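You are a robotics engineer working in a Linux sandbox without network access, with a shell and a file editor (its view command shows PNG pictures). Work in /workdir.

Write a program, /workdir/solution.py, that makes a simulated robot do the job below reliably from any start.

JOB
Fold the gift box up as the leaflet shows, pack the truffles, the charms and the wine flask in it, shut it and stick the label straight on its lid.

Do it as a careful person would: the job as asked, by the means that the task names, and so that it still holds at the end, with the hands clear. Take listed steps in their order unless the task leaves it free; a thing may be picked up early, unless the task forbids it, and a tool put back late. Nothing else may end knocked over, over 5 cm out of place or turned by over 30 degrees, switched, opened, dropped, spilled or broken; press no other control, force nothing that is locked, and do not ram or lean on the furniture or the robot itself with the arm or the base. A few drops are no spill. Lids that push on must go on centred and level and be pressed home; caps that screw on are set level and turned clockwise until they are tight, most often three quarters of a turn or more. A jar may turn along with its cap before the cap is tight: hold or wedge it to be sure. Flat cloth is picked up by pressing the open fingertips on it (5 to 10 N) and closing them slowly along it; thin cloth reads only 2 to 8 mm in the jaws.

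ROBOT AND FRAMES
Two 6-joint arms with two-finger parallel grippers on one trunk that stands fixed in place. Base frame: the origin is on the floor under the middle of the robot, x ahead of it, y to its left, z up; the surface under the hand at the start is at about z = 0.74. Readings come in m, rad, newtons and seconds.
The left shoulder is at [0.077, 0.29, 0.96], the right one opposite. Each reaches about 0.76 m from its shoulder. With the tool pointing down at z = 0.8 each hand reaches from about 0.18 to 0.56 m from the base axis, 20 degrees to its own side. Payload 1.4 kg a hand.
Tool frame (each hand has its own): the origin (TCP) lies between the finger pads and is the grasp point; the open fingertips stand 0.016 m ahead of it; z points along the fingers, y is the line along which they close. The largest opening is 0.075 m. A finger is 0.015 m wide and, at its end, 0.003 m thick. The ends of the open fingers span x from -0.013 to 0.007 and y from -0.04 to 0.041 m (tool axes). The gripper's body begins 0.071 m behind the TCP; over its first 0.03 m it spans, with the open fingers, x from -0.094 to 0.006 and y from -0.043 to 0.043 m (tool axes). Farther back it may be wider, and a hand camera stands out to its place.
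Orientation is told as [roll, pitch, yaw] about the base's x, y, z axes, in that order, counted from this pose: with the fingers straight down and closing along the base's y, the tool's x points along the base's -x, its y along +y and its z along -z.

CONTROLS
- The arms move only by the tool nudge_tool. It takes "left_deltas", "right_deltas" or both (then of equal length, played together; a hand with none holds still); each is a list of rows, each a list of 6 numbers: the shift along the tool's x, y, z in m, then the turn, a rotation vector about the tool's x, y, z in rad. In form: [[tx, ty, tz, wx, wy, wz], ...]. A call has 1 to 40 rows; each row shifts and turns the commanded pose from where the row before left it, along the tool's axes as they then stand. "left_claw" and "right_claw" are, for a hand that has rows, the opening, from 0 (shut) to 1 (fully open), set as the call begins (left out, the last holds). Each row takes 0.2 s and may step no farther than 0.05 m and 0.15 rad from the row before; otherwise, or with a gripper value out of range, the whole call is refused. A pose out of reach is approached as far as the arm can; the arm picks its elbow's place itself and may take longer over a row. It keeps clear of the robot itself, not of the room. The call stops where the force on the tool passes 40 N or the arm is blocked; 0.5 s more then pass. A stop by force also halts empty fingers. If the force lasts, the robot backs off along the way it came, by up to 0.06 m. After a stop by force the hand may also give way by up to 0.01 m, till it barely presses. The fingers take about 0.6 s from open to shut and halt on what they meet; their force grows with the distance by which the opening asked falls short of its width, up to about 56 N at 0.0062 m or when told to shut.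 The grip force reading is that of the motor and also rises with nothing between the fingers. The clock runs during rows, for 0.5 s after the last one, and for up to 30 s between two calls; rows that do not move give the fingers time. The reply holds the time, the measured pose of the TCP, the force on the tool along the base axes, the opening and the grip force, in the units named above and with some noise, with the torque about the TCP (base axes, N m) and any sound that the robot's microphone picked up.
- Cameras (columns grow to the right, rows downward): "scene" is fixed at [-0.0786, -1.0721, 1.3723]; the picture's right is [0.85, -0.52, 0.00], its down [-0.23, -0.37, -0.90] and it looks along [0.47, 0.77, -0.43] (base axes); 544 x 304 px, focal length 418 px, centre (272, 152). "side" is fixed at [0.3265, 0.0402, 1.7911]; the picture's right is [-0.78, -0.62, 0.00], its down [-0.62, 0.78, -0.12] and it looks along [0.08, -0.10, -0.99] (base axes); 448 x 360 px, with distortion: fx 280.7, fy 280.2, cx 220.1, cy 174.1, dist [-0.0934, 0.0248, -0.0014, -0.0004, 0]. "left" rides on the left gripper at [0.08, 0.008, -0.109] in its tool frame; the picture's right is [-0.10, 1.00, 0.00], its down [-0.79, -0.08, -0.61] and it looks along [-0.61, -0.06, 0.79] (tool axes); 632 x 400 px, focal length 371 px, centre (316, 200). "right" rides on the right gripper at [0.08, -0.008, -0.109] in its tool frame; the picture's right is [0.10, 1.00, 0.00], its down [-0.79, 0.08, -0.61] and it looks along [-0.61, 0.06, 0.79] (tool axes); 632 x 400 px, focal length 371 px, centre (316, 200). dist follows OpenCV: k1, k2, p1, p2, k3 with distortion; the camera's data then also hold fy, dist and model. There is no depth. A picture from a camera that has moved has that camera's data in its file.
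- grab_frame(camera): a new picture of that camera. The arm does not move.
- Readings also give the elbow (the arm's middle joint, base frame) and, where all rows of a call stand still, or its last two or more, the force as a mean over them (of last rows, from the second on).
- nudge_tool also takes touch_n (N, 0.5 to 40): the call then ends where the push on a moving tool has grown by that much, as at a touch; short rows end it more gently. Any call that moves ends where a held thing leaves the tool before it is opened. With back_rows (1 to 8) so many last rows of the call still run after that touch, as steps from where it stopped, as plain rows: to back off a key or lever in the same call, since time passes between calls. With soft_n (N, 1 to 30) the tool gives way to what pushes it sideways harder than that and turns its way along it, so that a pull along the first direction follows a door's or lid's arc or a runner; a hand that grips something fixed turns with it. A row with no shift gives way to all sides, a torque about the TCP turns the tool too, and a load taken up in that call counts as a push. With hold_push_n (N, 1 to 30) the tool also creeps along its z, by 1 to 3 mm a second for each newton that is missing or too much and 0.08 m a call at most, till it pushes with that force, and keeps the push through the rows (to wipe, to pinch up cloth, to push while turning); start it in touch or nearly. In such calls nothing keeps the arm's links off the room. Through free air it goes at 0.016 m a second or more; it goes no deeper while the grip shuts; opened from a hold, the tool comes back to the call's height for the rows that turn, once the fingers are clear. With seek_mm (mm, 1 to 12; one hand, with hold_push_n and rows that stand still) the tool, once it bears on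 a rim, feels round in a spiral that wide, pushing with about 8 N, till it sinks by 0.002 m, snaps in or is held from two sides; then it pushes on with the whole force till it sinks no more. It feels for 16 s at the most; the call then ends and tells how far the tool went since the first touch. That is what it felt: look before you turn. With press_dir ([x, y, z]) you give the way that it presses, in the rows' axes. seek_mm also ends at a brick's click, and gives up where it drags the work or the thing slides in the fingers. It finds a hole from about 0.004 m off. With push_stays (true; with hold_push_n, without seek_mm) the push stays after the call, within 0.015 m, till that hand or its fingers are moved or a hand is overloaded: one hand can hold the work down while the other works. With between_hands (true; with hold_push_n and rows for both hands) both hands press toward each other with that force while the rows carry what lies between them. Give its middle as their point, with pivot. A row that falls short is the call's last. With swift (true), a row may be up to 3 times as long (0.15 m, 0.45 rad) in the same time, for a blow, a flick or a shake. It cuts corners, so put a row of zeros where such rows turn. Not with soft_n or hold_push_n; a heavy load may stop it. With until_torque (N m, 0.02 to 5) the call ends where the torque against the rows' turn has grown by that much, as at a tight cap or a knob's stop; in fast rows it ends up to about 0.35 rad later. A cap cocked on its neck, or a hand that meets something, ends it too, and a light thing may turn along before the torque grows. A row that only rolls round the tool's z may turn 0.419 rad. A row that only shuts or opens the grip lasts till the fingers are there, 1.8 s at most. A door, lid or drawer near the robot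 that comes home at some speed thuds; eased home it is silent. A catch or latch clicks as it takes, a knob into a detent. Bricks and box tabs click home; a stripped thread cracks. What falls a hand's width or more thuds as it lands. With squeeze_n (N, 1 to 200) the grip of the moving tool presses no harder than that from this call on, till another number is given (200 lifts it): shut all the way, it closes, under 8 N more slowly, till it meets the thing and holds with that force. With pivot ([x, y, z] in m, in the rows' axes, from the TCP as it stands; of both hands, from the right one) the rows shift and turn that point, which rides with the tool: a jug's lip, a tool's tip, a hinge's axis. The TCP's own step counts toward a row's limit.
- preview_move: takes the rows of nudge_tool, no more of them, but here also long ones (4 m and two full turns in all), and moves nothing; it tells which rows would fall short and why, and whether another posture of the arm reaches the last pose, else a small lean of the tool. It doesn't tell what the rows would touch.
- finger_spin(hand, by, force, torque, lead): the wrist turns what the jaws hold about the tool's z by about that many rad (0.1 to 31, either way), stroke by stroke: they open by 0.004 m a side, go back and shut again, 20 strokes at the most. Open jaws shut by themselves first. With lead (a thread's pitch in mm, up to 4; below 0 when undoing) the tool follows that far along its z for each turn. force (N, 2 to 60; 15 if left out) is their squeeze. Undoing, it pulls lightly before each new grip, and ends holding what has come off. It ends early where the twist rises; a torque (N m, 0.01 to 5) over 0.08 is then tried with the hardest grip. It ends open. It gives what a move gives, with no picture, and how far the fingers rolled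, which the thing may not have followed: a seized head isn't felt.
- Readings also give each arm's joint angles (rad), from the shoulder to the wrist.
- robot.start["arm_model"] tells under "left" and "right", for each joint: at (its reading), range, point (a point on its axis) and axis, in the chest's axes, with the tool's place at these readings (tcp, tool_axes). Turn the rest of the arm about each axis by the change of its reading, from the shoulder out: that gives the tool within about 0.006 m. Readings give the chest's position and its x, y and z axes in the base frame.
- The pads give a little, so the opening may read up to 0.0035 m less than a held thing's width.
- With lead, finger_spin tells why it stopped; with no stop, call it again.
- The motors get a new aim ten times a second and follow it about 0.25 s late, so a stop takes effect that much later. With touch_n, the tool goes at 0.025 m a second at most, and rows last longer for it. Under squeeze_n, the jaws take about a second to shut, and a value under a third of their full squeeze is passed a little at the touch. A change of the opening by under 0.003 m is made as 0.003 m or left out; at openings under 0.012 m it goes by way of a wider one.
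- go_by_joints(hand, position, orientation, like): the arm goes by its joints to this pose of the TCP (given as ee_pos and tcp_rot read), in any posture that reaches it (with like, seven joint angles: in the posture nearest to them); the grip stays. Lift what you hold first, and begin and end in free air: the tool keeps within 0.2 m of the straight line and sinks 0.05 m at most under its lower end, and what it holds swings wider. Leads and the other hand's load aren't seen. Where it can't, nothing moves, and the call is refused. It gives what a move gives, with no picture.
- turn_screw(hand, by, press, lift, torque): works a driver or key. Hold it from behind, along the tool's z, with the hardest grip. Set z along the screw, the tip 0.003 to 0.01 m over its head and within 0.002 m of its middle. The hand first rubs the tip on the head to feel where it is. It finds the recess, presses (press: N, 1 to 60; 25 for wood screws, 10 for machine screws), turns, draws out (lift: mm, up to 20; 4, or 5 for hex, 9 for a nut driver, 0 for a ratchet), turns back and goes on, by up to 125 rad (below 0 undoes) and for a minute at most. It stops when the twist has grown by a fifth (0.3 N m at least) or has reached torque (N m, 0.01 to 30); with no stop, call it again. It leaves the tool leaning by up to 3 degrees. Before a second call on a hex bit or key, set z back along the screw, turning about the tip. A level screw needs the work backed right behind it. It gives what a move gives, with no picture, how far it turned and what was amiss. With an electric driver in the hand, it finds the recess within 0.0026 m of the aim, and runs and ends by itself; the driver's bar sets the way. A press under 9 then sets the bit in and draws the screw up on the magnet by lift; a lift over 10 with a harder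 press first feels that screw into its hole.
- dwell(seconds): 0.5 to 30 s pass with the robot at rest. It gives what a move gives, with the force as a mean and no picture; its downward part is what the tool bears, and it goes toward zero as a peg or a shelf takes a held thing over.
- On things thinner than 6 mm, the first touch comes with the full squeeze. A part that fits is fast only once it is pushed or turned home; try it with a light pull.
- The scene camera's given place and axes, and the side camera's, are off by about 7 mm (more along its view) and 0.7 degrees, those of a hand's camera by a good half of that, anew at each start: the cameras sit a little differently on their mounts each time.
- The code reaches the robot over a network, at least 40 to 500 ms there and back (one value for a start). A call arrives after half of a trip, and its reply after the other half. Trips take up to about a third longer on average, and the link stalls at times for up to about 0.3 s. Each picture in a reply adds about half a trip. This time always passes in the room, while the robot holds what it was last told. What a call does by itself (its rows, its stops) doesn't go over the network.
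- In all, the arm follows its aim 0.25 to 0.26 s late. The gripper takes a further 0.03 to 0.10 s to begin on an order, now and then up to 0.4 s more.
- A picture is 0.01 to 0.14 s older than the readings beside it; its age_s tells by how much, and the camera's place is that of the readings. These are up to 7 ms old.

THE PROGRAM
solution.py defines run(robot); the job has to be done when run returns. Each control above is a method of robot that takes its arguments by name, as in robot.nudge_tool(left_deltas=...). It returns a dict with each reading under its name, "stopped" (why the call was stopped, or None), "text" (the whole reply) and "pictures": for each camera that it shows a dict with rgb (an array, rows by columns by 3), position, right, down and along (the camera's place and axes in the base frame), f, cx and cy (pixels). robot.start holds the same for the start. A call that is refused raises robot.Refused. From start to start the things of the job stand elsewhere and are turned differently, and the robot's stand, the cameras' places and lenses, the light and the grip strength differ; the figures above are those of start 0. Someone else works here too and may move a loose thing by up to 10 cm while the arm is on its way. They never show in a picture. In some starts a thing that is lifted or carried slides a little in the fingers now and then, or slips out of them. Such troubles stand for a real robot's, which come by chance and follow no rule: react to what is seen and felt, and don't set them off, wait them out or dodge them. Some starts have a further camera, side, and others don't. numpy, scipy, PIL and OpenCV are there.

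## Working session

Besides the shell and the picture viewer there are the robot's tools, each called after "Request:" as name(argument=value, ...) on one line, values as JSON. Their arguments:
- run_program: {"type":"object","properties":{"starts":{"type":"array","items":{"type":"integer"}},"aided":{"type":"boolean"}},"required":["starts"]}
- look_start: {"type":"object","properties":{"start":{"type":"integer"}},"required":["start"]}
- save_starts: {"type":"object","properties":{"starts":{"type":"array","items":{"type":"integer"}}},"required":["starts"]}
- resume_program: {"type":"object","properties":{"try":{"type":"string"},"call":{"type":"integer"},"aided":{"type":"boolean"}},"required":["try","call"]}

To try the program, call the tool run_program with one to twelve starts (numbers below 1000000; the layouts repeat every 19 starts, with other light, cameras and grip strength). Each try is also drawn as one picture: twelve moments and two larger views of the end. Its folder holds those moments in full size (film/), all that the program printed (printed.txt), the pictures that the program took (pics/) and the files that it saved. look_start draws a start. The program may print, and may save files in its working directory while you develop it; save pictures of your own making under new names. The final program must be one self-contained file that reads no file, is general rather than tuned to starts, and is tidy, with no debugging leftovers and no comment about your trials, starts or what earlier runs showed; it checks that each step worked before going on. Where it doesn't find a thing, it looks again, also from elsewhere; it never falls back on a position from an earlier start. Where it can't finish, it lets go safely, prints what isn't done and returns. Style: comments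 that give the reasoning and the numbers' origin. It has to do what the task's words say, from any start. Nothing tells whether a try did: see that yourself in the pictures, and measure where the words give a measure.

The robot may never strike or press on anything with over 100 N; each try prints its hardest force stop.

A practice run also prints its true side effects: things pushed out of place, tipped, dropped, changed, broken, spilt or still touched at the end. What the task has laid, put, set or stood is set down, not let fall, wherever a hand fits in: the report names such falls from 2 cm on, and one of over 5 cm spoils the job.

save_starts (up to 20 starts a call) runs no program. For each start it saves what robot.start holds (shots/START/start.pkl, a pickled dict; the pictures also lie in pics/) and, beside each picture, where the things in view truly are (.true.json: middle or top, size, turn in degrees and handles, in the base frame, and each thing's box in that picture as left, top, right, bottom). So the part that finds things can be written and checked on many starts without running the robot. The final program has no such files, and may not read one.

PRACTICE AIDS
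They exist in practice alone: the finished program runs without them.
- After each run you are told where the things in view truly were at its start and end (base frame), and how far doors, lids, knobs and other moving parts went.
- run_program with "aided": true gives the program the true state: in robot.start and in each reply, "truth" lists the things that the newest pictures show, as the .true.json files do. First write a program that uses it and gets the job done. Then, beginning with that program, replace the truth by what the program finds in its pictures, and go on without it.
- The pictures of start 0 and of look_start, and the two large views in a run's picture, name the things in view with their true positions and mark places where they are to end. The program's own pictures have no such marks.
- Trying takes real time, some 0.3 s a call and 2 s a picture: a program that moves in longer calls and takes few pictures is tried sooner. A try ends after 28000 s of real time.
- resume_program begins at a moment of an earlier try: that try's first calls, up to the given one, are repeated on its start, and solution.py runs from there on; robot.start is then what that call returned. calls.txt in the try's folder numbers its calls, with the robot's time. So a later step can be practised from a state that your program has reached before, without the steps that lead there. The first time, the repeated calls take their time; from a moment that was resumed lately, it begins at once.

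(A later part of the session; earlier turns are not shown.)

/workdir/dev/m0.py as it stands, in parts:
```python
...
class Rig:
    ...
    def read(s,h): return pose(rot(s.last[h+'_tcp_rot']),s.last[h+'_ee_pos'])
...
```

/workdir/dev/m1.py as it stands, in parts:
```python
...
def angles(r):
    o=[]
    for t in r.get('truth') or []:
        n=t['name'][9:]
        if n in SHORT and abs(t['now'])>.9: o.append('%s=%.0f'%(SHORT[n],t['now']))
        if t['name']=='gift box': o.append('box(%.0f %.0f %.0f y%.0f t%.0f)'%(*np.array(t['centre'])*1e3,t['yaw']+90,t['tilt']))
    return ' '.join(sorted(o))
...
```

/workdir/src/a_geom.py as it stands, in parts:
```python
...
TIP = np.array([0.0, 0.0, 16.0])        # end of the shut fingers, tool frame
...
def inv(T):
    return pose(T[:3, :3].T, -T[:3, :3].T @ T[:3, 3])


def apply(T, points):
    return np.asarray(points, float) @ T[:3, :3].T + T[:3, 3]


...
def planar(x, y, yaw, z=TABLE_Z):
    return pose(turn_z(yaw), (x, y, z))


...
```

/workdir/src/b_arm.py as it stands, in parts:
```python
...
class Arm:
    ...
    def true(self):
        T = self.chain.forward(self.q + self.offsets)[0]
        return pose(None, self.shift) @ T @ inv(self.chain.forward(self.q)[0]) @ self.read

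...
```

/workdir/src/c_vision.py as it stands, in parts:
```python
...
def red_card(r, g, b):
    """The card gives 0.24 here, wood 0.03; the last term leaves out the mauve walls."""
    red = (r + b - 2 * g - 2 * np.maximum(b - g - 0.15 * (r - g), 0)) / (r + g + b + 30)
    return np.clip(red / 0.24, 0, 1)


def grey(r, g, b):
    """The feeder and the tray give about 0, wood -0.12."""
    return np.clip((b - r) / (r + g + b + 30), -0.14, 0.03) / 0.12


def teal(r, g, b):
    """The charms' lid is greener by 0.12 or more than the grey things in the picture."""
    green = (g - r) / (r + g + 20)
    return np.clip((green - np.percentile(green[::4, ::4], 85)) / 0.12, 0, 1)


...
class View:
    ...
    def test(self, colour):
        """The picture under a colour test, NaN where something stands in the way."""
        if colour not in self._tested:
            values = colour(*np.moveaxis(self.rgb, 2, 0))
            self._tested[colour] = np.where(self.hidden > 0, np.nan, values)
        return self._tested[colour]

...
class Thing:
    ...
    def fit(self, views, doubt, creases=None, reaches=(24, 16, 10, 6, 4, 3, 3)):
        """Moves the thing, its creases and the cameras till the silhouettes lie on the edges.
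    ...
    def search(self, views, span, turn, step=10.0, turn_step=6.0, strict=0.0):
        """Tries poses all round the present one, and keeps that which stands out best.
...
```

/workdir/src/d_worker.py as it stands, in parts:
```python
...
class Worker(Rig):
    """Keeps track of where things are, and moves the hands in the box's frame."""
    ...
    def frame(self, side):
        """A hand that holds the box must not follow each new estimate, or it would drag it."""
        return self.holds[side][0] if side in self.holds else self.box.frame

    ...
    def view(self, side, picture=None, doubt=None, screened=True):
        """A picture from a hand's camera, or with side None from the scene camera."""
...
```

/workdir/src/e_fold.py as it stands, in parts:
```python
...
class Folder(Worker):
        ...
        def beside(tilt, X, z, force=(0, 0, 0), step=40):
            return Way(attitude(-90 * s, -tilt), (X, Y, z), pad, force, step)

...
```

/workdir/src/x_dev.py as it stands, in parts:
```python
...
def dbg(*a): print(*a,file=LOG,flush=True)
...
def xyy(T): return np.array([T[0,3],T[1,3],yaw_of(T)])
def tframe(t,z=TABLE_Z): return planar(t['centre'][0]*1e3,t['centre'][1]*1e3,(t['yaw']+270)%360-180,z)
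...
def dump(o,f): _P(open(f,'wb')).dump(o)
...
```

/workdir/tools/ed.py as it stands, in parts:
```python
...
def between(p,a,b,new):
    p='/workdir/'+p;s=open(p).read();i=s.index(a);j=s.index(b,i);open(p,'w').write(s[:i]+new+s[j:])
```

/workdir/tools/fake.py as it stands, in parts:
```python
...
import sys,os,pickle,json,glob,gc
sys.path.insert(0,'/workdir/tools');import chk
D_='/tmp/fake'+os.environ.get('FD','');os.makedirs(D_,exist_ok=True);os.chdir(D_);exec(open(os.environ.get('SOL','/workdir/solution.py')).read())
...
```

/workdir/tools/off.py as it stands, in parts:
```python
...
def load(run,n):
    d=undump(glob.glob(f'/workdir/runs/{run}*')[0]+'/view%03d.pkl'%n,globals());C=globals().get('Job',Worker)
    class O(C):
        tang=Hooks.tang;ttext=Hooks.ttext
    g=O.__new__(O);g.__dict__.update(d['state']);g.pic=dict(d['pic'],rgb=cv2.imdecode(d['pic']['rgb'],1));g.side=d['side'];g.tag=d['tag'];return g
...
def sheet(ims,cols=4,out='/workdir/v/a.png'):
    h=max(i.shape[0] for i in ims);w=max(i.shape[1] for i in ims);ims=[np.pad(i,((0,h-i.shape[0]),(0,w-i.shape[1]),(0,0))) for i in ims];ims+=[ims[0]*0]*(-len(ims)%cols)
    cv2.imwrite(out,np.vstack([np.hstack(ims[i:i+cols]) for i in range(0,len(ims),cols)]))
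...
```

View /workdir/v/a.png

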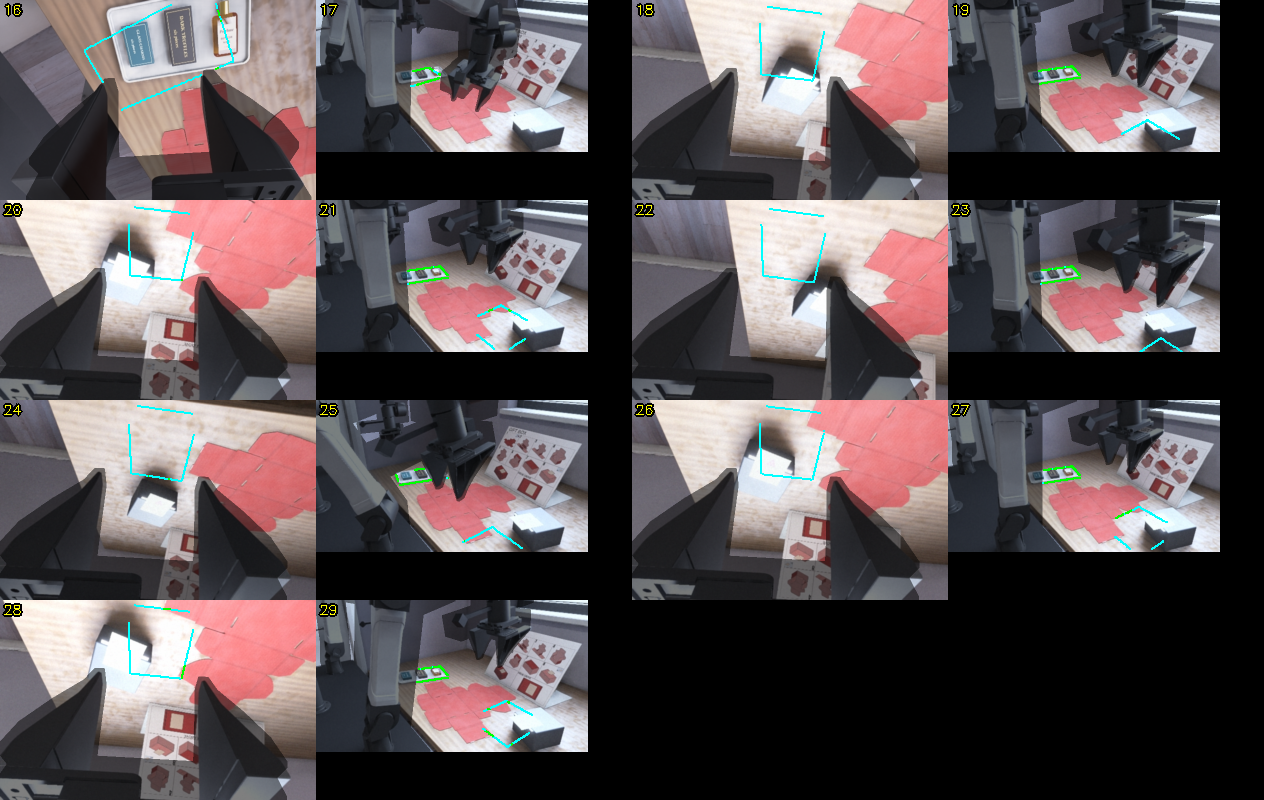

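```bash
cd /workdir && cat > /tmp/a.py <<'E'
import sys;sys.path.insert(0,'/workdir/tools')
from off import *
ims=[]
for n,box in ((18,(200,60,400,260)),(24,(200,100,400,300)),(19,(344,154,544,304))):
    g=load('118_start133',n);v=Worker.view(g,g.side,g.pic)
    rgb=np.asarray(g.pic['rgb'])[box[1]:box[3],box[0]:box[2]]
    ims.append(cv2.resize(rgb[...,::-1],None,fx=2,fy=2,interpolation=cv2.INTER_CUBIC))
for n,box in ((18,(200,60,400,260)),(24,(200,100,400,300)),(19,(344,154,544,304))):
    g=load('118_start133',n);v=Worker.view(g,g.side,g.pic)
    t=np.nan_to_num(v.test(grey))[box[1]:box[3],box[0]:box[2]]
    ims.append(cv2.resize(np.repeat(np.clip((t+1.2)*170,0,255).astype('u1')[...,None],3,2),None,fx=2,fy=2))
g=load('118_start133',18);rgb=np.asarray(g.pic['rgb'])
for p in ((60,250),(80,330),(130,290),(160,260),(190,280),(165,300),(190,220),(230,300)): print(p,rgb[p])
sheet(ims,3)
E
python3 /tmp/a.py; sed -n 270,400p src/f_pack.py
```

```text
(60, 250) [249 243 241]
(80, 330) [175 158 153]
(130, 290) [69 69 75]
(160, 260) [211 199 197]
(190, 280) [229 240 253]
(165, 300) [234 243 252]
(190, 220) [230 221 218]
(230, 300) [218 213 212]
        self.carry(LEFT, (345, 0, 8), work_and_label, 14)
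        work(self)

    # ------------------------------------------------------------ the label

    def find_label(self):
        """Finds it on the feeder. The jaws stay as they are, in case they hold it after all."""
        for k in range(4):
            self.aim(RIGHT, attitude(0), apply(self.feeder.frame, (-20, 0, 75)), 250 + 40 * k, None)
            view = self.view(RIGHT, screened=False)
            self.feeder.search([view, self.view(None, screened=False)], 110, 24)
            self.feeder.fit([view], (15, 8))
            self.label.frame = self.feeder.frame @ LABEL_ON_FEEDER
            self.label.search([view], 15, 16, 3, 4)
            if self.label.fit([view], (6, 4), reaches=(10, 6, 4, 3, 3)) > 0.6:
                return self.adopt(RIGHT, view)
        raise Trouble("the label isn't found")

    def label_attitude(self, box_weight):
        """The flattest attitude in which the right hand can take the label, and lay it."""
        best, frames = np.inf, (self.label.frame, self.box.frame @ LABEL_PLACE)
        for pitch, heading, roll in itertools.product((52, 58, 64), (0, 12, -12, 24, -24), (1, -1)):
            z, x = turn_z(heading)[:, 0], -roll * turn_z(heading)[:, 1]
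            R = expm([0, np.radians(pitch), 0]) @ np.c_[x, np.cross(z, x), z]
            short = [self.arm[RIGHT].shortfall(label_ways(R), frame, 4, 36) for frame in frames]
            cost = short[0] + box_weight * short[1] + (pitch + abs(heading)) / 20
            if cost < best:
                best, choice = cost, R
                self.lab = np.round(short).tolist(), pitch, heading, roll
        return choice

    def peel_label(self, R):
        """Lifts the overhanging end with the lower finger, shuts on it, and peels the label off."""

        def lower(X, z, width):
            return Way(R, (X, 0, z), (0, -np.sign(R[2, 1]) * width / 2, 16), step=4)

        self.go(RIGHT, [Way(R, (-55, 0, 45), rest=SETTLE)], 72, self.label.frame)
        view = self.view(RIGHT, screened=False)
        # Where the feeder glares, only the overhanging third of the outline shows.
        if self.label.fit([view], (3, 2), reaches=(14, 10, 6, 4, 3, 3)) < 0.25:
            raise Trouble("the label has been moved")
        self.adopt(RIGHT, view)
        # The finger rises from well below: coming forward, it would shove the label along by its edge.
        frame, slope = self.label.frame, abs(R[0, 1] / R[2, 1])
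        depth = min(15 * slope, 72 * abs(R[2, 1]) - 6)
        self.go(RIGHT, [lower(-50, -depth, 72).but(step=12), lower(-31, -depth, 72).but(step=6, rest=2),
                        lower(-31, 0, 72).but(rest=2)], frame=frame)
        # Shut on at once, the label would stand on edge between the pads. It bends where it leaves
        # the feeder, at X = -13: the pads have to end up in line with that bend, or above it.
        for width, X, z in ((54, -24, 5), (36, -24, 7), (18, -23, 9)):
            self.go(RIGHT, [lower(X, z, width).but(rest=3), lower(X, z + 2, width - 18).but(rest=1)], width, frame)
        self.go(RIGHT, [lower(-23, 11, 0).but(rest=4)], 0, frame)
        self.go(RIGHT, [Way(R, (z / 2 - 26, 0, z), step=4) for z in (18, 32, 48, 65, 90)], 0, frame)

    def aim_label(self, R):
        """Holds the label over the lid, and gives the frame in which to lay it.

        It may have slid in the jaws. The right camera sees it edge on, but the left one sees
        its far edge and the box together.
        """
        tip, pitch = np.array([-6, 0, 82]), expm([0, np.arctan(abs(R[0, 1] / R[2, 1])) + 0.04, 0])
        hanging = pose(pitch, tip + 29 * pitch[:, 0])       # it droops by 2 degrees; 11 mm are in the jaws
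        self.go(RIGHT, [Way(R, (0, -100, 95), step=30).within(LABEL_PLACE)])
        for k in range(4):
            frame = self.box.frame @ LABEL_PLACE
            self.settle(RIGHT, Way(R, tip, step=20), frame)
            self.aim(LEFT, frame[:3, :3] @ attitude(-90 + 8 * k, 0, 25), apply(frame, (35, 40, 0)), 300)
            views = [self.view(LEFT), self.view(None)]
            if self.has_moved(views):
                self.match(views, {}, True)
                continue
            self.match(views, {}, False)
            views[0].doubt, place = (0.5, 0.1), self.box.frame @ LABEL_PLACE
            self.label.frame = place @ hanging
            self.label.search(views[:1], 21, 0, 3)
            if self.label.fit(views[:1], (6, 4), reaches=(10, 6, 4, 3, 3)) > 0.55:
                seen = inv(place) @ self.label.frame
                beyond = apply(seen, (40, 0, 0))[0] - apply(hanging, (40, 0, 0))[0]
                return frame @ pose(turn_z(-0.7 * yaw_of(inv(hanging) @ seen)), (-beyond, 0, 0))
        self.park(LEFT)
        raise Trouble("it isn't in the jaws")

    def lay_label(self, R, frame):
        """Sets the far edge down first, and rolls the label on along the path of peeling."""
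        lower = (0, -np.sign(R[2, 1]) * 7, 16)
        self.go(RIGHT, [Way(R, (-8, 0, 68), step=6, rest=3)]
                + [Way(R, (0.53 * z - 35, 0, z), step=4, rest=1) for z in (50, 44, 34, 20, 6)], frame=frame)
        self.go(RIGHT, [Way(R, (-35, 0, 4), lower, step=3, rest=2), Way(R, (-60, 0, 6), lower, step=5),
                        Way(R, (-66, 0, 40), lower, step=12)], 14, frame)

    def press_label(self):
        """Dabs the label down all over; rubbing would drag the light box along."""
        R, frame = attitude(45, -15), inv(self.box.frame) @ self.label.frame
        self.go(RIGHT, [Way(R, (0, 0, 25), lowest(R)).within(frame)], 0)
        self.touch(RIGHT, frame[:3, :3] @ R, frame[:2, 3], LID_TOP, lowest(R), 8)
        for X, Y in itertools.product((0, 28, -32), (0, -24, 24)):
            above = Way(R, (X, Y, 12), lowest(R), step=14).within(frame)
            down = above.but((0, 0, -12), force=(0, 0, -7), step=4, rest=2)
            self.go(RIGHT, [above.but(rest=2), down, above.but(step=5, rest=1)])
        self.go(RIGHT, [Way(R, (-30, -30, 80), lowest(R)).within(frame)])

    def label_on_lid(self):
        """Finds the label on the lid; gives its pose against the place where it belongs."""
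        for k in range(3):
            views = self.look(RIGHT, spot=(0, 135 + 10 * k, 200))
            views[0].doubt = (0.5, 0.1)
            place = self.label.frame = self.box.frame @ LABEL_PLACE
            self.label.search(views[:1], 30, 21, 3, 3)
            if self.label.fit(views[:1], (6, 4), reaches=(10, 6, 4, 3, 3)) > 0.6:
                return inv(place) @ self.label.frame
        raise Trouble("it isn't seen on the lid")

    def fetch_label(self, shift_at_box):
        self.find_label()
        R = self.label_attitude(1)
        self.peel_label(R)
        self.arm[RIGHT].correct(shift_at_box - self.arm[RIGHT].shift)
        return R, self.aim_label(R)

    def stick_label(self):
        self.park(LEFT)
        self.look(RIGHT)
        self.lay_label(*self.attempt("taking the label", None, self.fetch_label, self.arm[RIGHT].shift))
        self.park(LEFT)
        self.label_on_lid()
        self.press_label()
        off = self.label_on_lid()
        if abs(yaw_of(off)) > 6 or np.linalg.norm(off[:2, 3]) > 15:
            raise Trouble("it lies %.0f mm and %.0f degrees off" % (np.linalg.norm(off[:2, 3]), yaw_of(off)))
```

View /workdir/v/a.png

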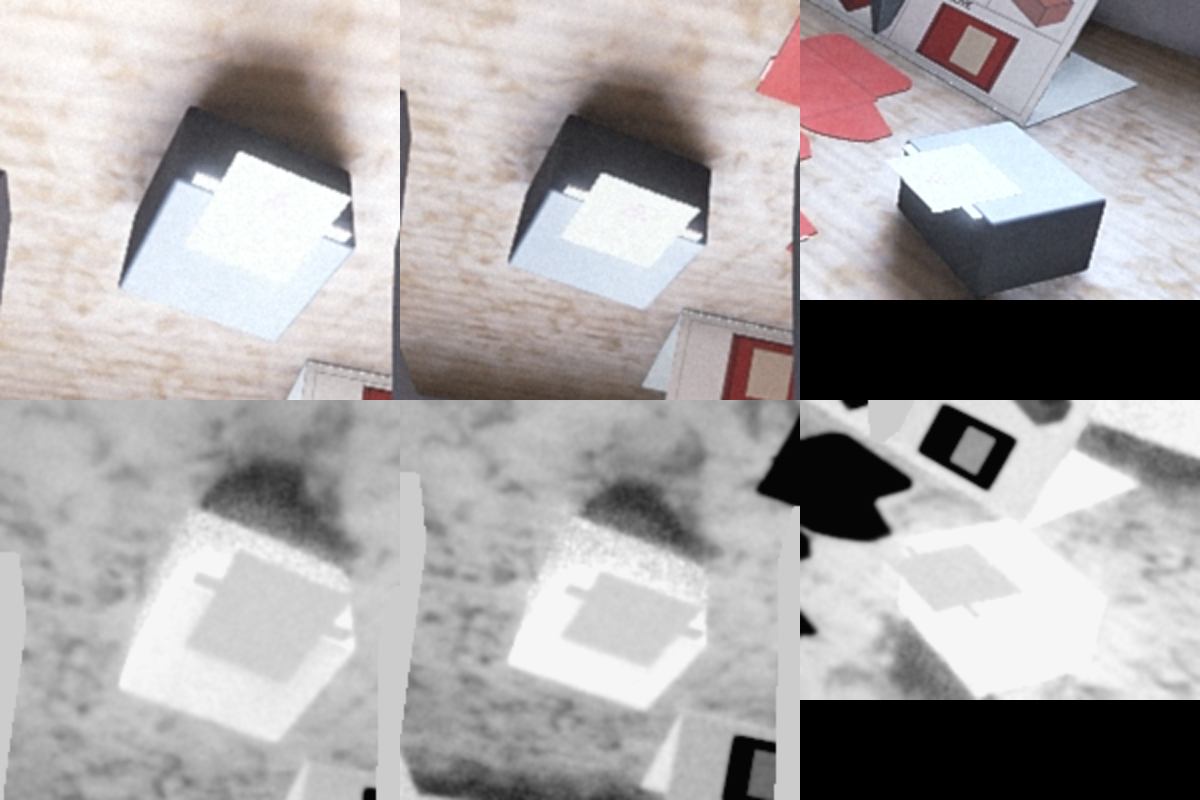

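```bash
cd /workdir && for d in runs/1[01]*; do n=$(ls $d | grep -c '^view'); grep -aq survey $d/dbg.txt && echo -n "$(basename $d):$n "; done; echo; ls shots | tr '\n' ' '; df -h /workdir | tail -1; cat tools/items.py | head -30
```

```text
105_start57:108 105_start60:106 105_start61:25 105_start66:29 105_start68:102 105_start74:29 109_start66:120 109_start78:105 109_start80:110 109_start81:104 109_start82:108 109_start93:96 112_start102:113 112_start103:101 112_start105:27 112_start106:47 112_start107:105 116_start115:103 116_start124:105 116_start125:101 116_start127:53 116_start128:92 116_start129:103 116_start130:101 116_start132:103 118_start135:104 118_start137:27 118_start140:96 118_start142:103 118_start146:101 118_start147:33 118_start150:101 
0 1 10 11 12 13 14 15 16 17 18 2 3 4 5 6 7 8 9 /dev/vda        252G  6.2G   75G   8% /
import sys;sys.path.insert(0,'/workdir/tools')
from off import *
ims=[]
for run in sys.argv[1:]:
  out=[]
  for f in sorted(glob.glob(f'/workdir/runs/{run}*/view*.pkl'))[45:]:
    n=int(f[-7:-4]);g=load(run,n)
    if g.tag!='pack_item' or g.side!=LEFT or not hasattr(g,'goods'): continue
    A=g.arm[1];p=apply(inv(g.box.frame)@A.true(),TIP)
    if abs(p[2]-145)<4 and A.width>70: continue
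    name=list(g.goods)[int(g.stack>10)+int(g.stack>30)];fr=g.goods[name].frame;g.goods=make_goods();it=g.goods[name];it.frame=fr;far=A.width<20;V=[]
    if os.environ.get('I',name[0])!=name[0]: continue
    def view(side,picture=None,doubt=None,screened=True): V.append(Worker.view(g,side,g.pic,doubt));return V[-1]
    g.view=view;m=it.marks[0];box=p[1]<40
    if box: v=g.glance(1);ok=g.shows(v,it) or g.shows(v,it,36,30)
    else: ok=g.spot_item(it,*((222,180) if far else (18,10)))
    t=g.truth[name];c=apply(it.frame,(0,11*(name=='wine flask'),0))[:2]-1e3*np.array(t['centre'][:2])
    out.append('%d%s%s%s%.2f%s'%(n,name[0],'B' if box else 'FC'[not far],'-+'[int(ok)],g.sc[0]*g.sc[1],'(%d,%d)'%tuple(c) if np.abs(c).max()>22 else ''))
    ims.append(overlay(V[0],[m],'%s %d %d'%(run[:3],n,ok),.3))
  print(run[-2:],*out)
sheet(ims,6)
```

```bash
cd /workdir && cat > tools/beside.py <<'E'
"""collect the survey views into /workdir/v/beside.pkl"""
import sys;sys.path.insert(0,'/workdir/tools')
from off import *
out=[]
for d in sorted(glob.glob('/workdir/runs/1[01]*')):
    t=open(d+'/dbg.txt',errors='ignore').read()
    if ' cal ' not in t: continue
    run=os.path.basename(d);seen=set()
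    fs=sorted(glob.glob(d+'/view*.pkl'))
    for f in fs[10:32]:
        n=int(f[-7:-4]);g=load(run,n)
        if g.side is None or g.tag not in('',): continue
        th=g.tray if g.side==1 else g.feeder
        if not th.frame[0,3] or g.screens or g.side in seen: continue
        seen.add(g.side);out.append((run,n,g.side))
    for f in fs[-16:]:
        n=int(f[-7:-4]);g=load(run,n)
        if g.side==-1 and g.tag=='' and 'L' not in seen and g.box.angles.get('lid',0)>80:
            p=apply(inv(g.feeder.frame)@g.arm[-1].true(),TIP)
            if np.hypot(*p[:2])<130 and p[2]>120 and np.linalg.norm((g.arm[-1].true()-g.box.frame)[:2,3])>200: seen.add('L');out.append((run,n,0))
json.dump(out,open('/workdir/v/beside.json','w'));print(len(out),[sum(o[2]==k for o in out) for k in (1,-1,0)])
E
time python3 tools/beside.py
cat > /tmp/a.py <<'E'
import sys;sys.path.insert(0,'/workdir/tools')
from off import *
ims=[]
for run,n,s in json.load(open('v/beside.json')):
    if s!=-1: continue
    g=load(run,n);im=cv2.resize(np.asarray(g.pic['rgb'])[...,::-1],None,fx=.33,fy=.33,interpolation=cv2.INTER_AREA).copy();cv2.putText(im,run[9:],(3,14),0,.45,(0,255,255),1);ims.append(im)
sheet(ims,6)
E
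python3 /tmp/a.py
```

```text
87 [34, 33, 20]
real	0m12.076s
user	0m10.493s
sys	0m0.883s
```

View /workdir/v/a.png

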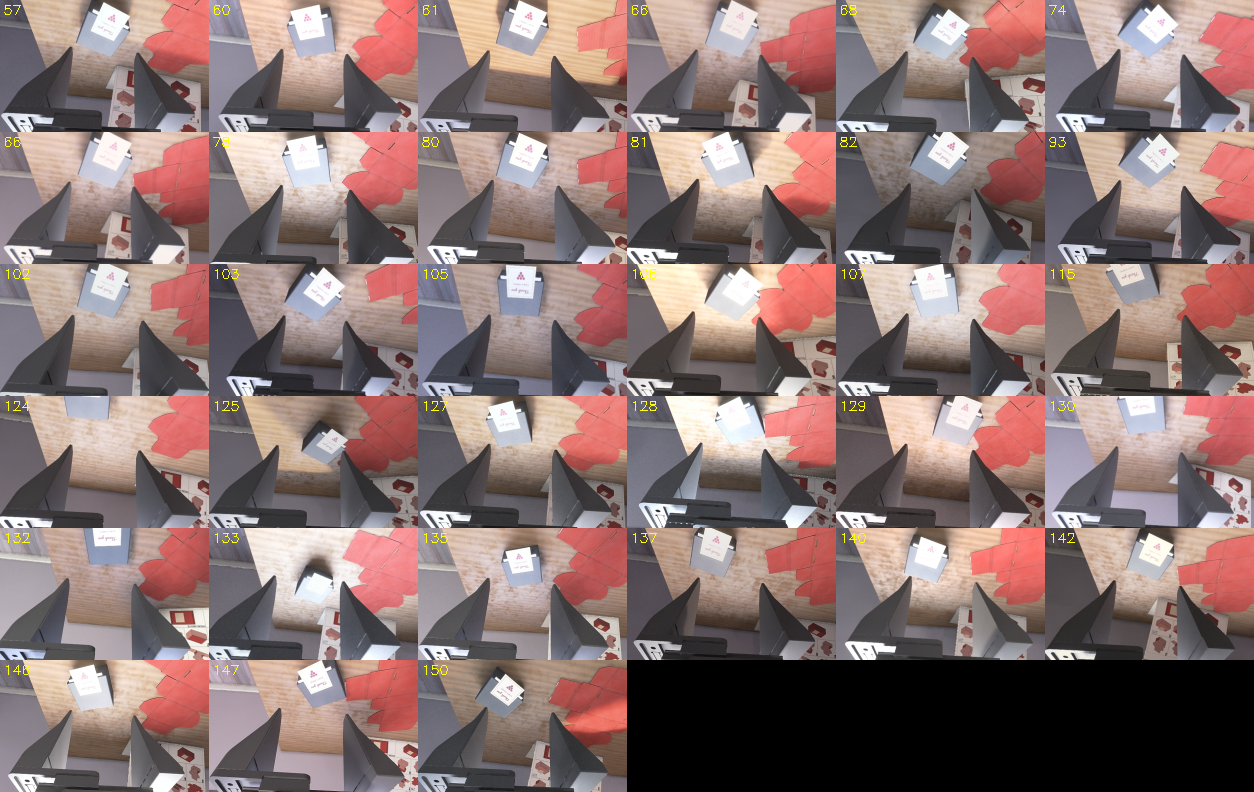

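```bash
cd /workdir && cat > /tmp/a.py <<'E'
import sys;sys.path.insert(0,'/workdir/tools')
from off import *
from scipy.ndimage import percentile_filter
def grey2(r,g,b):
    blue=(b-r)/(r+g+b+30)
    coarse=cv2.resize(np.where(red_card(r,g,b)>0.5,0,blue),None,fx=1/16,fy=1/16,interpolation=cv2.INTER_AREA)
    wood=np.minimum(cv2.resize(cv2.blur(percentile_filter(coarse,25,W),(5,5)),blue.shape[::-1]),-0.02)
    return np.clip((blue-wood)/np.maximum(-wood,0.05),0,1.25)
W=int(sys.argv[2])
for run,n,s in json.load(open('v/beside.json')):
    if s!=int(sys.argv[1]): continue
    g=load(run,n);g2=load(run,n+1);o=[]
    for col in (grey,grey2):
        th=copy.copy(g.tray if s==1 else g.feeder);th.colour=col;th.marks=[th]
        views=[Worker.view(g,g.side,g.pic,None,False),Worker.view(g2,None,g2.pic,None,False)]
        if s: th.frame=planar(420,g.box.frame[1,3]+350*s,0)
        sc=th.search(views,*((110 if col is grey else 140,42) if s else (110,24)));q=th.fit(views[:1],(15,8))
        t=g.truth['gift tray' if s==1 else 'label feeder'];e=xyy(th.frame)-xyy(tframe(t));e[2]=(e[2]+45)%90-45
        o.append('s%.2f q%.2f (%d %d %d)'%(sc,q,*e))
    print(run[9:].ljust(4),o[0].ljust(28),o[1],'<<' if q<.7 or np.abs(e).max()>15 else '')
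E
python3 /tmp/a.py -1 15 > /tmp/o1 & python3 /tmp/a.py 1 15 > /tmp/o2; wait; paste /tmp/o1 /tmp/o2 | expand -t 64
```

```text
57   s0.65 q0.98 (-2 0 0)         s0.89 q0.99 (1 -1 0)          57   s0.57 q0.98 (-1 1 0)         s0.68 q0.98 (-1 0 0) 
60   s0.86 q0.94 (-7 -5 0)        s0.96 q0.94 (-7 -5 0)         60   s0.60 q0.99 (2 -1 -1)        s0.76 q0.99 (1 -2 0) 
61   s0.96 q0.97 (-9 -5 0)        s0.99 q0.98 (-9 -5 0)         61   s0.65 q0.84 (-2 -4 -1)       s0.57 q0.80 (-3 -6 -1) 
66   s0.56 q0.97 (6 9 1)          s0.77 q0.97 (5 8 1)           66   s0.38 q0.95 (-2 10 0)        s0.33 q0.99 (-2 10 0) 
68   s0.61 q0.90 (9 12 1)         s0.67 q0.90 (9 12 1)          68   s0.40 q0.94 (-11 10 1)       s0.25 q0.98 (-11 11 0) 
74   s0.56 q0.94 (1 0 1)          s0.87 q0.95 (1 0 1)           74   s0.61 q0.72 (-30 -6 0)       s0.69 q1.00 (-1 3 0) 
66   s0.55 q0.96 (6 7 1)          s0.76 q0.97 (5 8 1)           66   s0.39 q0.95 (-2 9 0)         s0.32 q0.99 (-2 10 0) 
78   s0.61 q0.94 (1 0 0)          s0.86 q0.98 (1 0 0)           78   s0.62 q0.92 (0 0 0)          s0.83 q0.98 (0 0 0) 
80   s0.80 q0.96 (-9 -5 0)        s0.91 q0.97 (-10 -5 0)        80   s0.56 q0.79 (-2 -4 0)        s0.56 q0.96 (-2 -5 -1) 
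81   s0.79 q0.92 (-10 -3 -3)      s0.90 q0.96 (-10 -3 -3)       81   s0.65 q0.97 (1 0 0)          s0.44 q0.97 (2 0 0) 
82   s0.46 q0.95 (-1 -12 0)       s0.80 q0.98 (0 -12 0)         82   s0.44 q0.79 (12 -15 -1)      s0.38 q1.00 (11 -13 -1) 
93   s0.66 q0.96 (3 1 1)          s0.84 q0.97 (3 1 1)           93   s0.66 q0.99 (-2 4 0)         s0.65 q0.99 (-2 2 0) 
102  s0.63 q0.97 (-8 -3 0)        s0.78 q0.97 (-8 -3 0)         102  s0.57 q0.51 (64 -14 0)       s0.68 q0.98 (-4 5 0) 
103  s0.51 q0.93 (15 12 2)        s0.84 q0.97 (15 13 3) <<      103  s0.62 q0.93 (-2 13 1)        s0.57 q1.00 (-3 11 1) 
105  s0.54 q0.92 (-25 -11 -1)     s0.90 q0.95 (-25 -11 -1) <<   105  s0.46 q0.98 (2 -9 -2)        s0.57 q0.99 (3 -9 -2) 
106  s0.78 q0.74 (5 13 1)         s0.88 q0.73 (5 13 1)          106  s0.66 q0.98 (-12 8 0)        s0.60 q0.99 (-12 7 0) 
107  s0.52 q0.91 (-9 0 0)         s0.88 q0.97 (-10 0 0)         107  s0.44 q0.90 (-7 0 0)         s0.51 q1.00 (-7 0 0) 
115  s0.82 q0.84 (-7 -5 0)        s0.89 q0.88 (-6 -5 0)         96   s0.17 q0.76 (49 5 -1)        s0.15 q0.93 (0 0 -1) 
124  s0.69 q1.00 (-23 -12 -2)     s0.80 q1.00 (-23 -12 -2) <<   115  s0.67 q0.97 (2 2 -1)         s0.61 q0.98 (2 1 -1) 
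125  s0.81 q0.70 (19 5 2)         s0.85 q0.73 (19 5 2) <<       124  s0.71 q0.98 (4 -5 -3)        s0.70 q0.98 (4 -6 -3) 
127  s0.75 q0.77 (-3 4 0)         s0.86 q0.86 (-2 3 0)          125  s0.44 q0.97 (-8 9 0)         s0.56 q0.98 (-8 9 0) 
128  s0.59 q0.61 (17 19 2)        s0.80 q0.68 (20 19 2) <<      127  s0.73 q0.98 (-13 6 0)        s0.63 q0.98 (-13 6 0) 
129  s0.66 q0.96 (-1 -1 1)        s0.69 q0.97 (0 -1 1)          128  s0.63 q0.97 (-11 23 2)       s0.86 q0.98 (-12 22 2) <<
130  s0.58 q0.98 (-7 0 0)         s0.73 q0.98 (-7 0 0)          129  s0.66 q0.98 (-3 0 0)         s0.51 q0.98 (-3 0 0) 
132  s0.74 q0.96 (0 1 0)          s0.85 q0.94 (0 1 0)           130  s0.40 q0.97 (-3 1 0)         s0.55 q0.99 (-3 1 0) 
133  s0.38 q0.18 (-92 81 43)      s0.56 q0.78 (13 -1 1)         132  s0.58 q0.97 (-10 5 0)        s0.41 q0.95 (-10 5 0) 
135  s0.73 q0.71 (15 4 0)         s0.87 q0.75 (14 4 0)          133  s0.40 q0.93 (-1 7 0)         s0.71 q0.98 (-1 7 0) 
137  s0.76 q0.86 (-11 -4 0)       s0.85 q0.86 (-11 -4 0)        135  s0.59 q0.97 (0 5 1)          s0.63 q0.98 (0 5 1) 
140  s0.83 q0.77 (4 -7 0)         s0.98 q0.78 (3 -7 0)          137  s0.52 q0.99 (-1 -3 -1)       s0.51 q0.99 (-1 -4 -1) 
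142  s0.70 q0.71 (20 3 1)         s0.91 q0.72 (20 3 1) <<       140  s0.55 q0.99 (-5 0 0)         s0.59 q0.99 (-5 0 0) 
146  s0.65 q0.93 (-3 0 0)         s0.81 q0.93 (-3 0 0)          142  s0.65 q0.98 (0 11 0)         s0.78 q0.99 (0 11 0) 
147  s0.70 q0.81 (19 18 2)        s0.70 q0.82 (21 18 2) <<      146  s0.47 q0.98 (-11 7 0)        s0.39 q0.98 (-11 7 0) 
150  s0.69 q0.82 (13 -5 1)        s0.92 q0.82 (13 -5 1)         147  s0.60 q0.98 (-9 23 2)        s0.51 q0.98 (-10 23 2) <<
                                                                150  s0.67 q0.98 (1 2 0)          s0.57 q0.98 (0 1 0) 
```

```bash
cd /workdir && python3 /tmp/a.py 0 15; sed -n 1,22p src/a_geom.py; PYTHONPATH=tools python3 - <<'E'
from ed import *
between('src/c_vision.py','def grey(r, g, b):','def teal(','''def grey(r, g, b):
    """The feeder and the tray give about 0, wood -0.12, but only -0.03 where it glares.

    So each pixel is set against the wood round it: the browner quarter of a field 240 px wide.
    """
    blue = (b - r) / (r + g + b + 30)
    coarse = cv2.resize(np.where(red_card(r, g, b) > 0.5, 0, blue), None, fx=1 / 16, fy=1 / 16,
                        interpolation=cv2.INTER_AREA)
    wood = cv2.resize(cv2.blur(percentile_filter(coarse, 25, 15), (5, 5)), blue.shape[::-1])
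    return np.clip((blue - np.minimum(wood, -0.02)) / np.maximum(-wood, 0.05), 0, 1.25)


''')
E
grep -n -A3 "def grey" src/c_vision.py | head; cat tools/ed.py
```

```text
57   s0.64 q0.98 (-2 -1 0)        s0.86 q0.98 (-2 -1 0) 
60   s0.80 q0.82 (-8 -4 0)        s0.90 q0.82 (-8 -4 0) 
66   s0.50 q0.76 (6 8 1)          s0.69 q0.93 (4 9 1) 
78   s0.53 q0.82 (2 1 0)          s0.84 q0.92 (2 0 0) 
80   s0.77 q0.76 (-11 -3 0)       s0.86 q0.94 (-12 -3 0) 
81   s0.88 q0.91 (-10 -3 0)       s0.93 q0.91 (-10 -3 0) 
82   s0.47 q0.68 (-5 -6 0)        s0.78 q0.70 (-5 -5 0) 
102  s0.78 q0.81 (4 -6 0)         s0.95 q0.81 (4 -6 0) 
103  s0.53 q0.72 (10 18 2)        s0.83 q0.72 (11 19 2) <<
107  s0.47 q0.63 (-14 0 0)        s0.81 q0.66 (-15 0 0) <<
115  s0.90 q0.94 (-10 -6 0)       s0.96 q0.94 (-10 -6 0) 
124  s0.66 q0.87 (-26 -12 -2)     s0.81 q0.88 (-26 -12 -2) <<
125  s0.69 q0.82 (5 12 1)         s0.73 q0.82 (5 12 1) 
129  s0.72 q0.90 (-2 0 0)         s0.75 q0.91 (-2 0 0) 
130  s0.63 q0.70 (-8 -2 0)        s0.85 q0.88 (-7 -2 0) 
132  s0.76 q0.62 (-6 0 0)         s0.94 q0.62 (-6 0 1) <<
135  s0.65 q0.91 (5 1 0)          s0.90 q0.91 (5 0 0) 
142  s0.70 q0.83 (7 7 1)          s0.87 q0.83 (7 7 1) 
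146  s0.66 q0.77 (-9 3 0)         s0.76 q0.88 (-9 3 0) 
150  s0.61 q0.97 (0 0 1)          s0.79 q0.97 (0 0 1) 
import contextlib
import copy
import functools
import itertools
import re

import cv2
import numpy as np
from scipy.ndimage import map_coordinates
from scipy.optimize import least_squares, minimize
from scipy.spatial.transform import Rotation

# Lengths are in mm and angles in degrees, unless a name says otherwise.
# The "box frame" has its origin under the middle of the box's floor, X toward
# the lid (away from the robot), Y to the left and Z up from the table.
LEFT, RIGHT = 1, -1
NAME = {LEFT: "left", RIGHT: "right"}
TABLE_Z = 740.0
FINGERS_DOWN = np.diag([-1.0, 1.0, -1.0])
TIP = np.array([0.0, 0.0, 16.0])        # end of the shut fingers, tool frame
OPENING = 75.0

14:def grey(r, g, b):
15-    """The feeder and the tray give about 0, wood -0.12, but only -0.03 where it glares.
16-
17-    So each pixel is set against the wood round it: the browner quarter of a field 240 px wide.
def sub(p,a,b):
    p='/workdir/'+p;s=open(p).read();assert s.count(a)==1,(p,s.count(a),a);open(p,'w').write(s.replace(a,b))
def between(p,a,b,new):
    p='/workdir/'+p;s=open(p).read();i=s.index(a);j=s.index(b,i);open(p,'w').write(s[:i]+new+s[j:])
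```

```bash
cd /workdir && sed -n 1,270p src/f_pack.py
```

```text
# ---------------------------------------------------------------- packing, shutting, labelling

LID_TOP = 71.5
LABEL_PLACE = pose(None, (-1, -18, LID_TOP))     # on the leaflet it lies right of the lid's middle
LABEL_ON_FEEDER = pose(None, (-43, 0, 75))      # it overhangs toward the robot
# Leaning toward its shoulder, the left hand reaches the box farther from the tray.
LEAN = expm([np.radians(-12), 0, 0])
PACKING = LEAN @ attitude(-90)
# The way from the tray into the box leads round the lid's wing, and high over the wall.
PACK_ROUTE = [Way(PACKING, p, step=30)
              for p in ((10, 215, 130), (-25, 165, 130), (-15, 60, 130), (-3, 0, 130))]


def on_tuck(lid, tuck):
    """The motions of the tuck flap and of the lid, from their flat places."""
    poses = panel_poses({"back": 89, "lid": lid, "tuck": tuck})
    return poses["tuck"], poses["lid"]


def label_ways(R):
    """The outermost of the waypoints by which the label is peeled off or laid on."""
    return [Way(R, p) for p in ((-66, 0, 40), (-52, 0, 0), (-22, 0, 0), (10, 0, 90))]


class Job(Folder):
    """Packs, shuts and labels the folded box."""

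    def __init__(self, robot):
        super().__init__(robot)
        self.goods = make_goods()
        self.label = Thing.block((80, 70), white, (0, 0.2))
        self.stack = 3.0                # height of the floor, or of the goods on it

    # ------------------------------------------------------------ the goods

    def item_grip(self, item):
        """The frame in which to take one of the goods, either way round, and the grip in it."""
        first = 180 * (abs(yaw_of(item.frame)) > 90)
        for turn, lean in itertools.product((0, 180), (0, 6, 12, 18, 25, -6, -12)):
            # Leaning across the item, the jaws turn it square to them as they shut.
            grip = Way(attitude(-90, -lean * cosd(turn)), (0, 0, 8), step=10)
            frame = item.frame @ pose(turn_z(first + turn))
            ways = [grip.but((0, 0, z), R=R) for z in (0, 100) for R in (grip.R, LEAN @ grip.R)]
            if self.arm[LEFT].reaches(ways, frame):
                return frame, grip
        raise Trouble("it is out of reach")

    def shows(self, view, item, span=24, turn=6, least=0.33):
        """Whether one of the goods is in the view close to its frame, which is then set."""
        for mark in item.marks:
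            mark.frame = item.frame
            stands_out = mark.search([view], span, turn, 2, 2)
            on_edge = mark.fit([view], (8, 6), reaches=(6, 4, 3))
            self.sc = stands_out, on_edge, mark.edges(view, 4)[4].sum()
            if stands_out * on_edge > least and mark.edges(view, 4)[4].sum() > 0.45 * len(mark.rim["body"]):
                item.frame = mark.frame
                return True
        return False

    def spot_item(self, item, span, turn):
        """Whether the left camera shows one of the goods within `span` of its frame."""
        view, start, beyond = self.glance(LEFT), item.frame, self.tray.frame[1, 3] + 160
        view.hide(self.box.hulls() + [corners((0, 200), (-900, 900), (TABLE_Z, 850)),
                                      corners((0, 900), (beyond, 900), [TABLE_Z])], 5)
        for _ in range(4 if span > 100 else 1):
            item.frame = start
            item.search([view], span, turn, 6, 10, 0.7)
            if self.shows(view, item):
                return True
            view.hide(item.hulls(), 0)      # that was something else of the same colour
        return False

    def find_item(self, item):
        """Finds one of the goods, on the tray or off it, and ends with the open hand over it."""
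        tray, yaw = self.tray.frame[:3, 3], (yaw_of(self.tray.frame) + 90) % 180 - 90
        between = (tray + self.box.frame[:3, 3]) / 2
        for centre, turn in ((tray, yaw - 90), (tray - (0, 40, 0), yaw - 80), (between, -90), (tray, -10),
                             (tray + (110, 0, 0), -10)):
            self.aim(LEFT, attitude(turn), centre, 350, 0)
            item.frame = planar(*centre[:2], 0)
            if not self.spot_item(item, 222, 180):
                continue
            # The second look comes as late as it can, in case someone has moved the thing.
            for height in (95, 50):
                X, Y, _ = apply(inv(self.tray.frame), item.frame[:3, 3])
                item.frame[2, 3] = TABLE_Z - 4.5 * (abs(X) > 135 or abs(Y) > 75)
                frame, grip = self.item_grip(item)
                self.settle(LEFT, grip.but((0, 0.35 * height, height), step=40), frame, OPENING)
                if not self.spot_item(item, 18, 10):
                    break
            else:
                return self.item_grip(item)
        raise Trouble("it isn't found")

    def check_grip(self):
        if not 38 < self.arm[LEFT].width < 56:      # the goods are 46 to 50 mm wide
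            raise Trouble("it isn't in the jaws")

    def lies_in_box(self, item, turned, Y):
        self.settle(LEFT, Way(PACKING, (-5, 35, 115), step=20), self.box.frame, OPENING)
        item.frame = self.box.frame @ pose(turn_z(turned), (0, Y, self.stack - 5))
        view = self.glance(LEFT)
        return self.shows(view, item, least=0.2) or self.shows(view, item, 36, 30, 0.2)      # it is dim in there

    def put_back(self, route, frame, grip):
        """Takes the hand back along the route, and what it may still hold to where that lay."""
        way = self.arm[LEFT].way
        self.go(LEFT, [way.but((0, 0, max(0, TABLE_Z + 110 - way.p[2])), step=15)], frame=BASE)
        behind = [w for w in route[::-1] if w.p[1] > apply(inv(self.box.frame), way.p)[1]]
        if behind:
            self.go(LEFT, behind)
        if self.arm[LEFT].width > 20:
            lifted, low = grip.but((0, 0, 95), step=25), grip.but((0, 0, 3), step=5)
            self.go(LEFT, [lifted, grip.but((0, 0, 30), step=20), low], frame=frame)
            self.go(LEFT, [low.but(rest=3), lifted], OPENING, frame)
        self.go(LEFT, route[:-3] + route[-3:-2], OPENING, squeeze_n=200)

    def pack_item(self, name, Y):
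        """Lays one of the goods on those that are in the box, lengthwise, with its middle at Y."""
        item = self.goods[name]
        self.look(LEFT, {"lid": 3})
        frame, grip = self.find_item(item)
        grip = grip.but(R=LEAN @ grip.R)
        turned = yaw_of(inv(frame) @ item.frame)
        X, side, _ = apply(inv(self.box.frame), frame[:3, 3])
        route = ([Way(PACKING, (X, 215, 120), step=30)] if X > 10 and side < 215 else []) + PACK_ROUTE
        laid = Way(PACKING, (0, Y, self.stack + 2.5), step=4)
        above = laid.but((-4, 0, 98 - self.stack), step=25)
        self.go(LEFT, [grip.but((0, 0, 28), step=20), grip.but(rest=1)], frame=frame)
        self.go(LEFT, [grip.but(rest=5)], 0, frame, squeeze_n=30)
        try:
            self.check_grip()
            self.go(LEFT, [grip.but((0, 0, 12), step=6), grip.but((0, 0, 95), step=25)], frame=frame)
            self.check_grip()
            self.go(LEFT, route[:-3] + [route[-3].but(rest=3)])
            self.check_grip()
            if self.has_moved([self.view(None)]):
                raise Trouble("the box has been moved")
            self.go(LEFT, [route[-2], above.but(rest=3)])
            if self.arm[LEFT].width > 20:       # else it has slipped out, maybe into the box
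                self.go(LEFT, [laid.but((0, 0, 10), step=20), laid.but(force=(0, 0, -3), rest=1)])
                self.go(LEFT, [laid.but(rest=3), above.but((4, 0, 0), step=20)], 57, squeeze_n=200)
        except Trouble:
            self.put_back(route, frame, grip)
            raise
        inside = self.lies_in_box(item, turned, Y)
        self.go(LEFT, route[-2:-4:-1], squeeze_n=200)
        if not inside:
            raise Trouble("it isn't in the box")
        self.stack += item.heights[1] - 4

    def pack(self):
        def work(job):
            job.let_go(LEFT)
            job.go(LEFT, PACK_ROUTE + [PACK_ROUTE[-1].but((0, 0, -125))])

        # Turned to the left, the upright lid is out of the way of the left wrist. Its wing
        # stands 145 mm out, and over the tray the gripper's body reaches 95 mm toward it.
        self.carry(LEFT, (358, min(0, self.tray.frame[1, 3] - 300), 27), work, 5)
        self.let_go(LEFT)
        self.go(LEFT, [Way(wall_grip(LEFT).R, (-62, 90, 105)), Way(attitude(-90), (-62, 130, 105))])
        # The first lies to the left, as the fingers widen to the right; the others leave room
        # for a finger beside the left wall.
        for name, Y in zip(self.goods, (10, 0, -4)):
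            self.attempt("packing the " + name, None, self.pack_item, name, Y, tries=4)

    # ------------------------------------------------------------ the lid

    def fold_wing(self, s):
        """Bends the wing right over: if it rested under 85 degrees, it would land on the wall."""
        wing = "wing", s

        def at(angle, yaw, lean_x, lean_y, push=0.0, gap=4):
            # The push first swings the lid forward a little.
            p, normal = on_panel(wing, {"back": 89, "lid": 2.7 * push * cosd(angle), wing: angle},
                                 188, 130 * s, gap)
            return Way(attitude(yaw * s, lean_x, lean_y * s), p, force=push * normal, step=9)

        beside, behind = at(0, 10, -9, 45, gap=16), at(0, 10, -3, 45, gap=16)
        self.go(s, [beside.but((-20, 75 * s, 20), step=40), beside.but((0, 45 * s, 12), step=20), behind], 0)
        self.go(s, [at(0, 10, -3, 45, 1), at(30, 25, -8, 43, 3), at(60, 42, -15, 40, 3), at(90, 55, -24, 36, 3),
                    at(120, 60, -32, 34, 3), at(148, 60, -38, 34, 3), at(152, 60, -38, 34, 4.2)])
        self.wait(3)
        clear = at(85, 55, -24, 36, gap=14)
        self.go(s, [at(120, 60, -32, 34), clear, clear.but((-20, 60 * s, 20), step=20)])
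        self.check(s, wing, 92, 70, {"lid": 4})

    def fold_tuck(self):
        """Takes the tuck flap from the side and twists it, with the lid drawn back against that."""

        def pinch(lid, tuck, push=0.0):
            T, lid_pose = on_tuck(lid, tuck)
            z, x = np.array([-sind(68), -cosd(68), 0]), np.array([-cosd(68), sind(68), 0])
            return Way(T[:3, :3] @ np.c_[x, np.cross(z, x), z], apply(T, (265, 40, 1.5)),
                       force=-push * lid_pose[:3, 2], step=14)

        lid, tuck = self.box.angles.get("lid", 0), self.box.angles.get("tuck", 0)
        grip = pinch(lid - 2, tuck + 12)
        self.go(LEFT, [grip.but((-50, 90, -20), 50, step=40), grip.but(back=50), grip], 50)
        self.go(LEFT, [grip.but(rest=3)], 0)
        self.go(LEFT, [pinch(-42 * t, 12 + 82 * t, 4.5) for t in (0.33, 0.67, 1)])
        self.wait(1)
        self.go(LEFT, [pinch(-12, 48)])
        self.go(LEFT, [pinch(-12, 48).but(rest=2), pinch(-16, 48).but(back=52),
                       pinch(-16, 48).but((-50, 100, -30), 52, step=40)], 40)
        self.box.angles["lid"] = -12
        self.check(LEFT, "tuck", 48, 30, {"lid": 6})

    def close_lid(self):
        """One finger keeps the tuck flap in past the front wall, while the other brings the lid down."""

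        def near(lid, tuck, width, push=0.0, gap=0.0, tilt=0):
            T = on_tuck(lid, tuck)[0]
            return Way(expm([0, np.radians(tilt), 0]) @ attitude(-90, 0, 22), apply(T, (281.5, 25, -0.5 - gap)),
                       (5.5, -width / 2, 16), push * T[:3, 2], 10)

        def far(lid, tilt, push=0.0, gap=0.0):
            T = on_tuck(lid, 0)[1]
            return Way(expm([0, np.radians(tilt), 0]) @ attitude(-90, 0, 22), apply(T, (191, 25, -0.5 - gap)),
                       (5.5, 31, 16), (0, 0, -push), 7)

        lid, tuck = self.box.angles["lid"], self.box.angles["tuck"]
        if lid < 55:
            above = near(lid, tuck, 55, gap=30)
            self.go(LEFT, [above.but((-30, 140, 20), step=40), above.but((0, 0, 18), step=40), above,
                           near(lid, tuck, 55, gap=8)], 55)
            self.go(LEFT, [near(max(lid, l), max(tuck, t), 55, push) for l, t, push in
                           ((-9, 55, 1), (-3, 70, 2), (2, 85, 3), (3, 100, 3.5), (3, 112, 3.5))])
            self.box.angles.update(lid=max(lid, 10), tuck=60)       # where they would spring back to
            for turns in ((5, 15, 30, 45), (55, 62, 68)):
                self.go(LEFT, [near(max(lid, l), 116, 47, tilt=min(0, 31 - l))
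                               .but(force=(-0.5, 0, -4.5), rest=2 * (l in (5, 45))) for l in turns], 47)
                if self.arm[LEFT].astray(13):
                    raise Trouble("the lid has caught on something")
        else:
            self.go(LEFT, [far(lid, -15, gap=70).but(step=40), far(lid, -15, gap=8)], 62)
        self.go(LEFT, [far(max(lid, l), tilt, push).but(rest=int(l == 72)) for l, tilt, push in
                       ((70, -15, 4), (72, 0, 5), (78, 3, 5), (84, 3, 6), (89, 3, 7), (91, 3, 10))], 62)
        self.wait(2)
        self.go(LEFT, [far(90, 3, gap=6), far(90, 3, gap=15), far(90, 3, gap=70).but(step=20)])
        self.box.angles.update({"tuck": 90, ("wing", LEFT): 90, ("wing", RIGHT): 90})
        self.check(LEFT, "lid", 90, 85)

    def shut(self):
        def work(job):
            job.look(RIGHT, {"lid": 3})
            job.attempt("folding a wing", RIGHT, job.fold_wing, RIGHT)
            job.take_front(RIGHT, front_grip(RIGHT, 42, 46, 48), 14)
            job.let_go(LEFT)
            job.go(LEFT, [Way(wall_grip(LEFT).R, (-62, 110, 110))])
            job.look(LEFT, {"lid": 3})
            job.attempt("folding a wing", LEFT, job.fold_wing, LEFT)
            job.attempt("folding the tuck flap", LEFT, job.fold_tuck)
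            job.let_go(RIGHT)
            job.park(RIGHT)
            job.look(LEFT, {"lid": 4, "tuck": 6})
            job.attempt("shutting the lid", LEFT, job.close_lid)

        def work_and_label(job):        # the shut box can't be gripped to move it again
            work(job)
            job.go(RIGHT, [way.within(LABEL_PLACE) for way in label_ways(R)])

        self.label.frame = self.feeder.frame @ LABEL_ON_FEEDER
        R = self.label_attitude(0.02)
        self.look(LEFT, {"lid": 3})
        self.go(LEFT, [Way(attitude(-90), (-62, 130, 105)), Way(wall_grip(LEFT).R, (-62, 90, 105))])
        self.take_wall(LEFT, 8)
        self.carry(LEFT, (345, 0, 8), work_and_label, 14)
```

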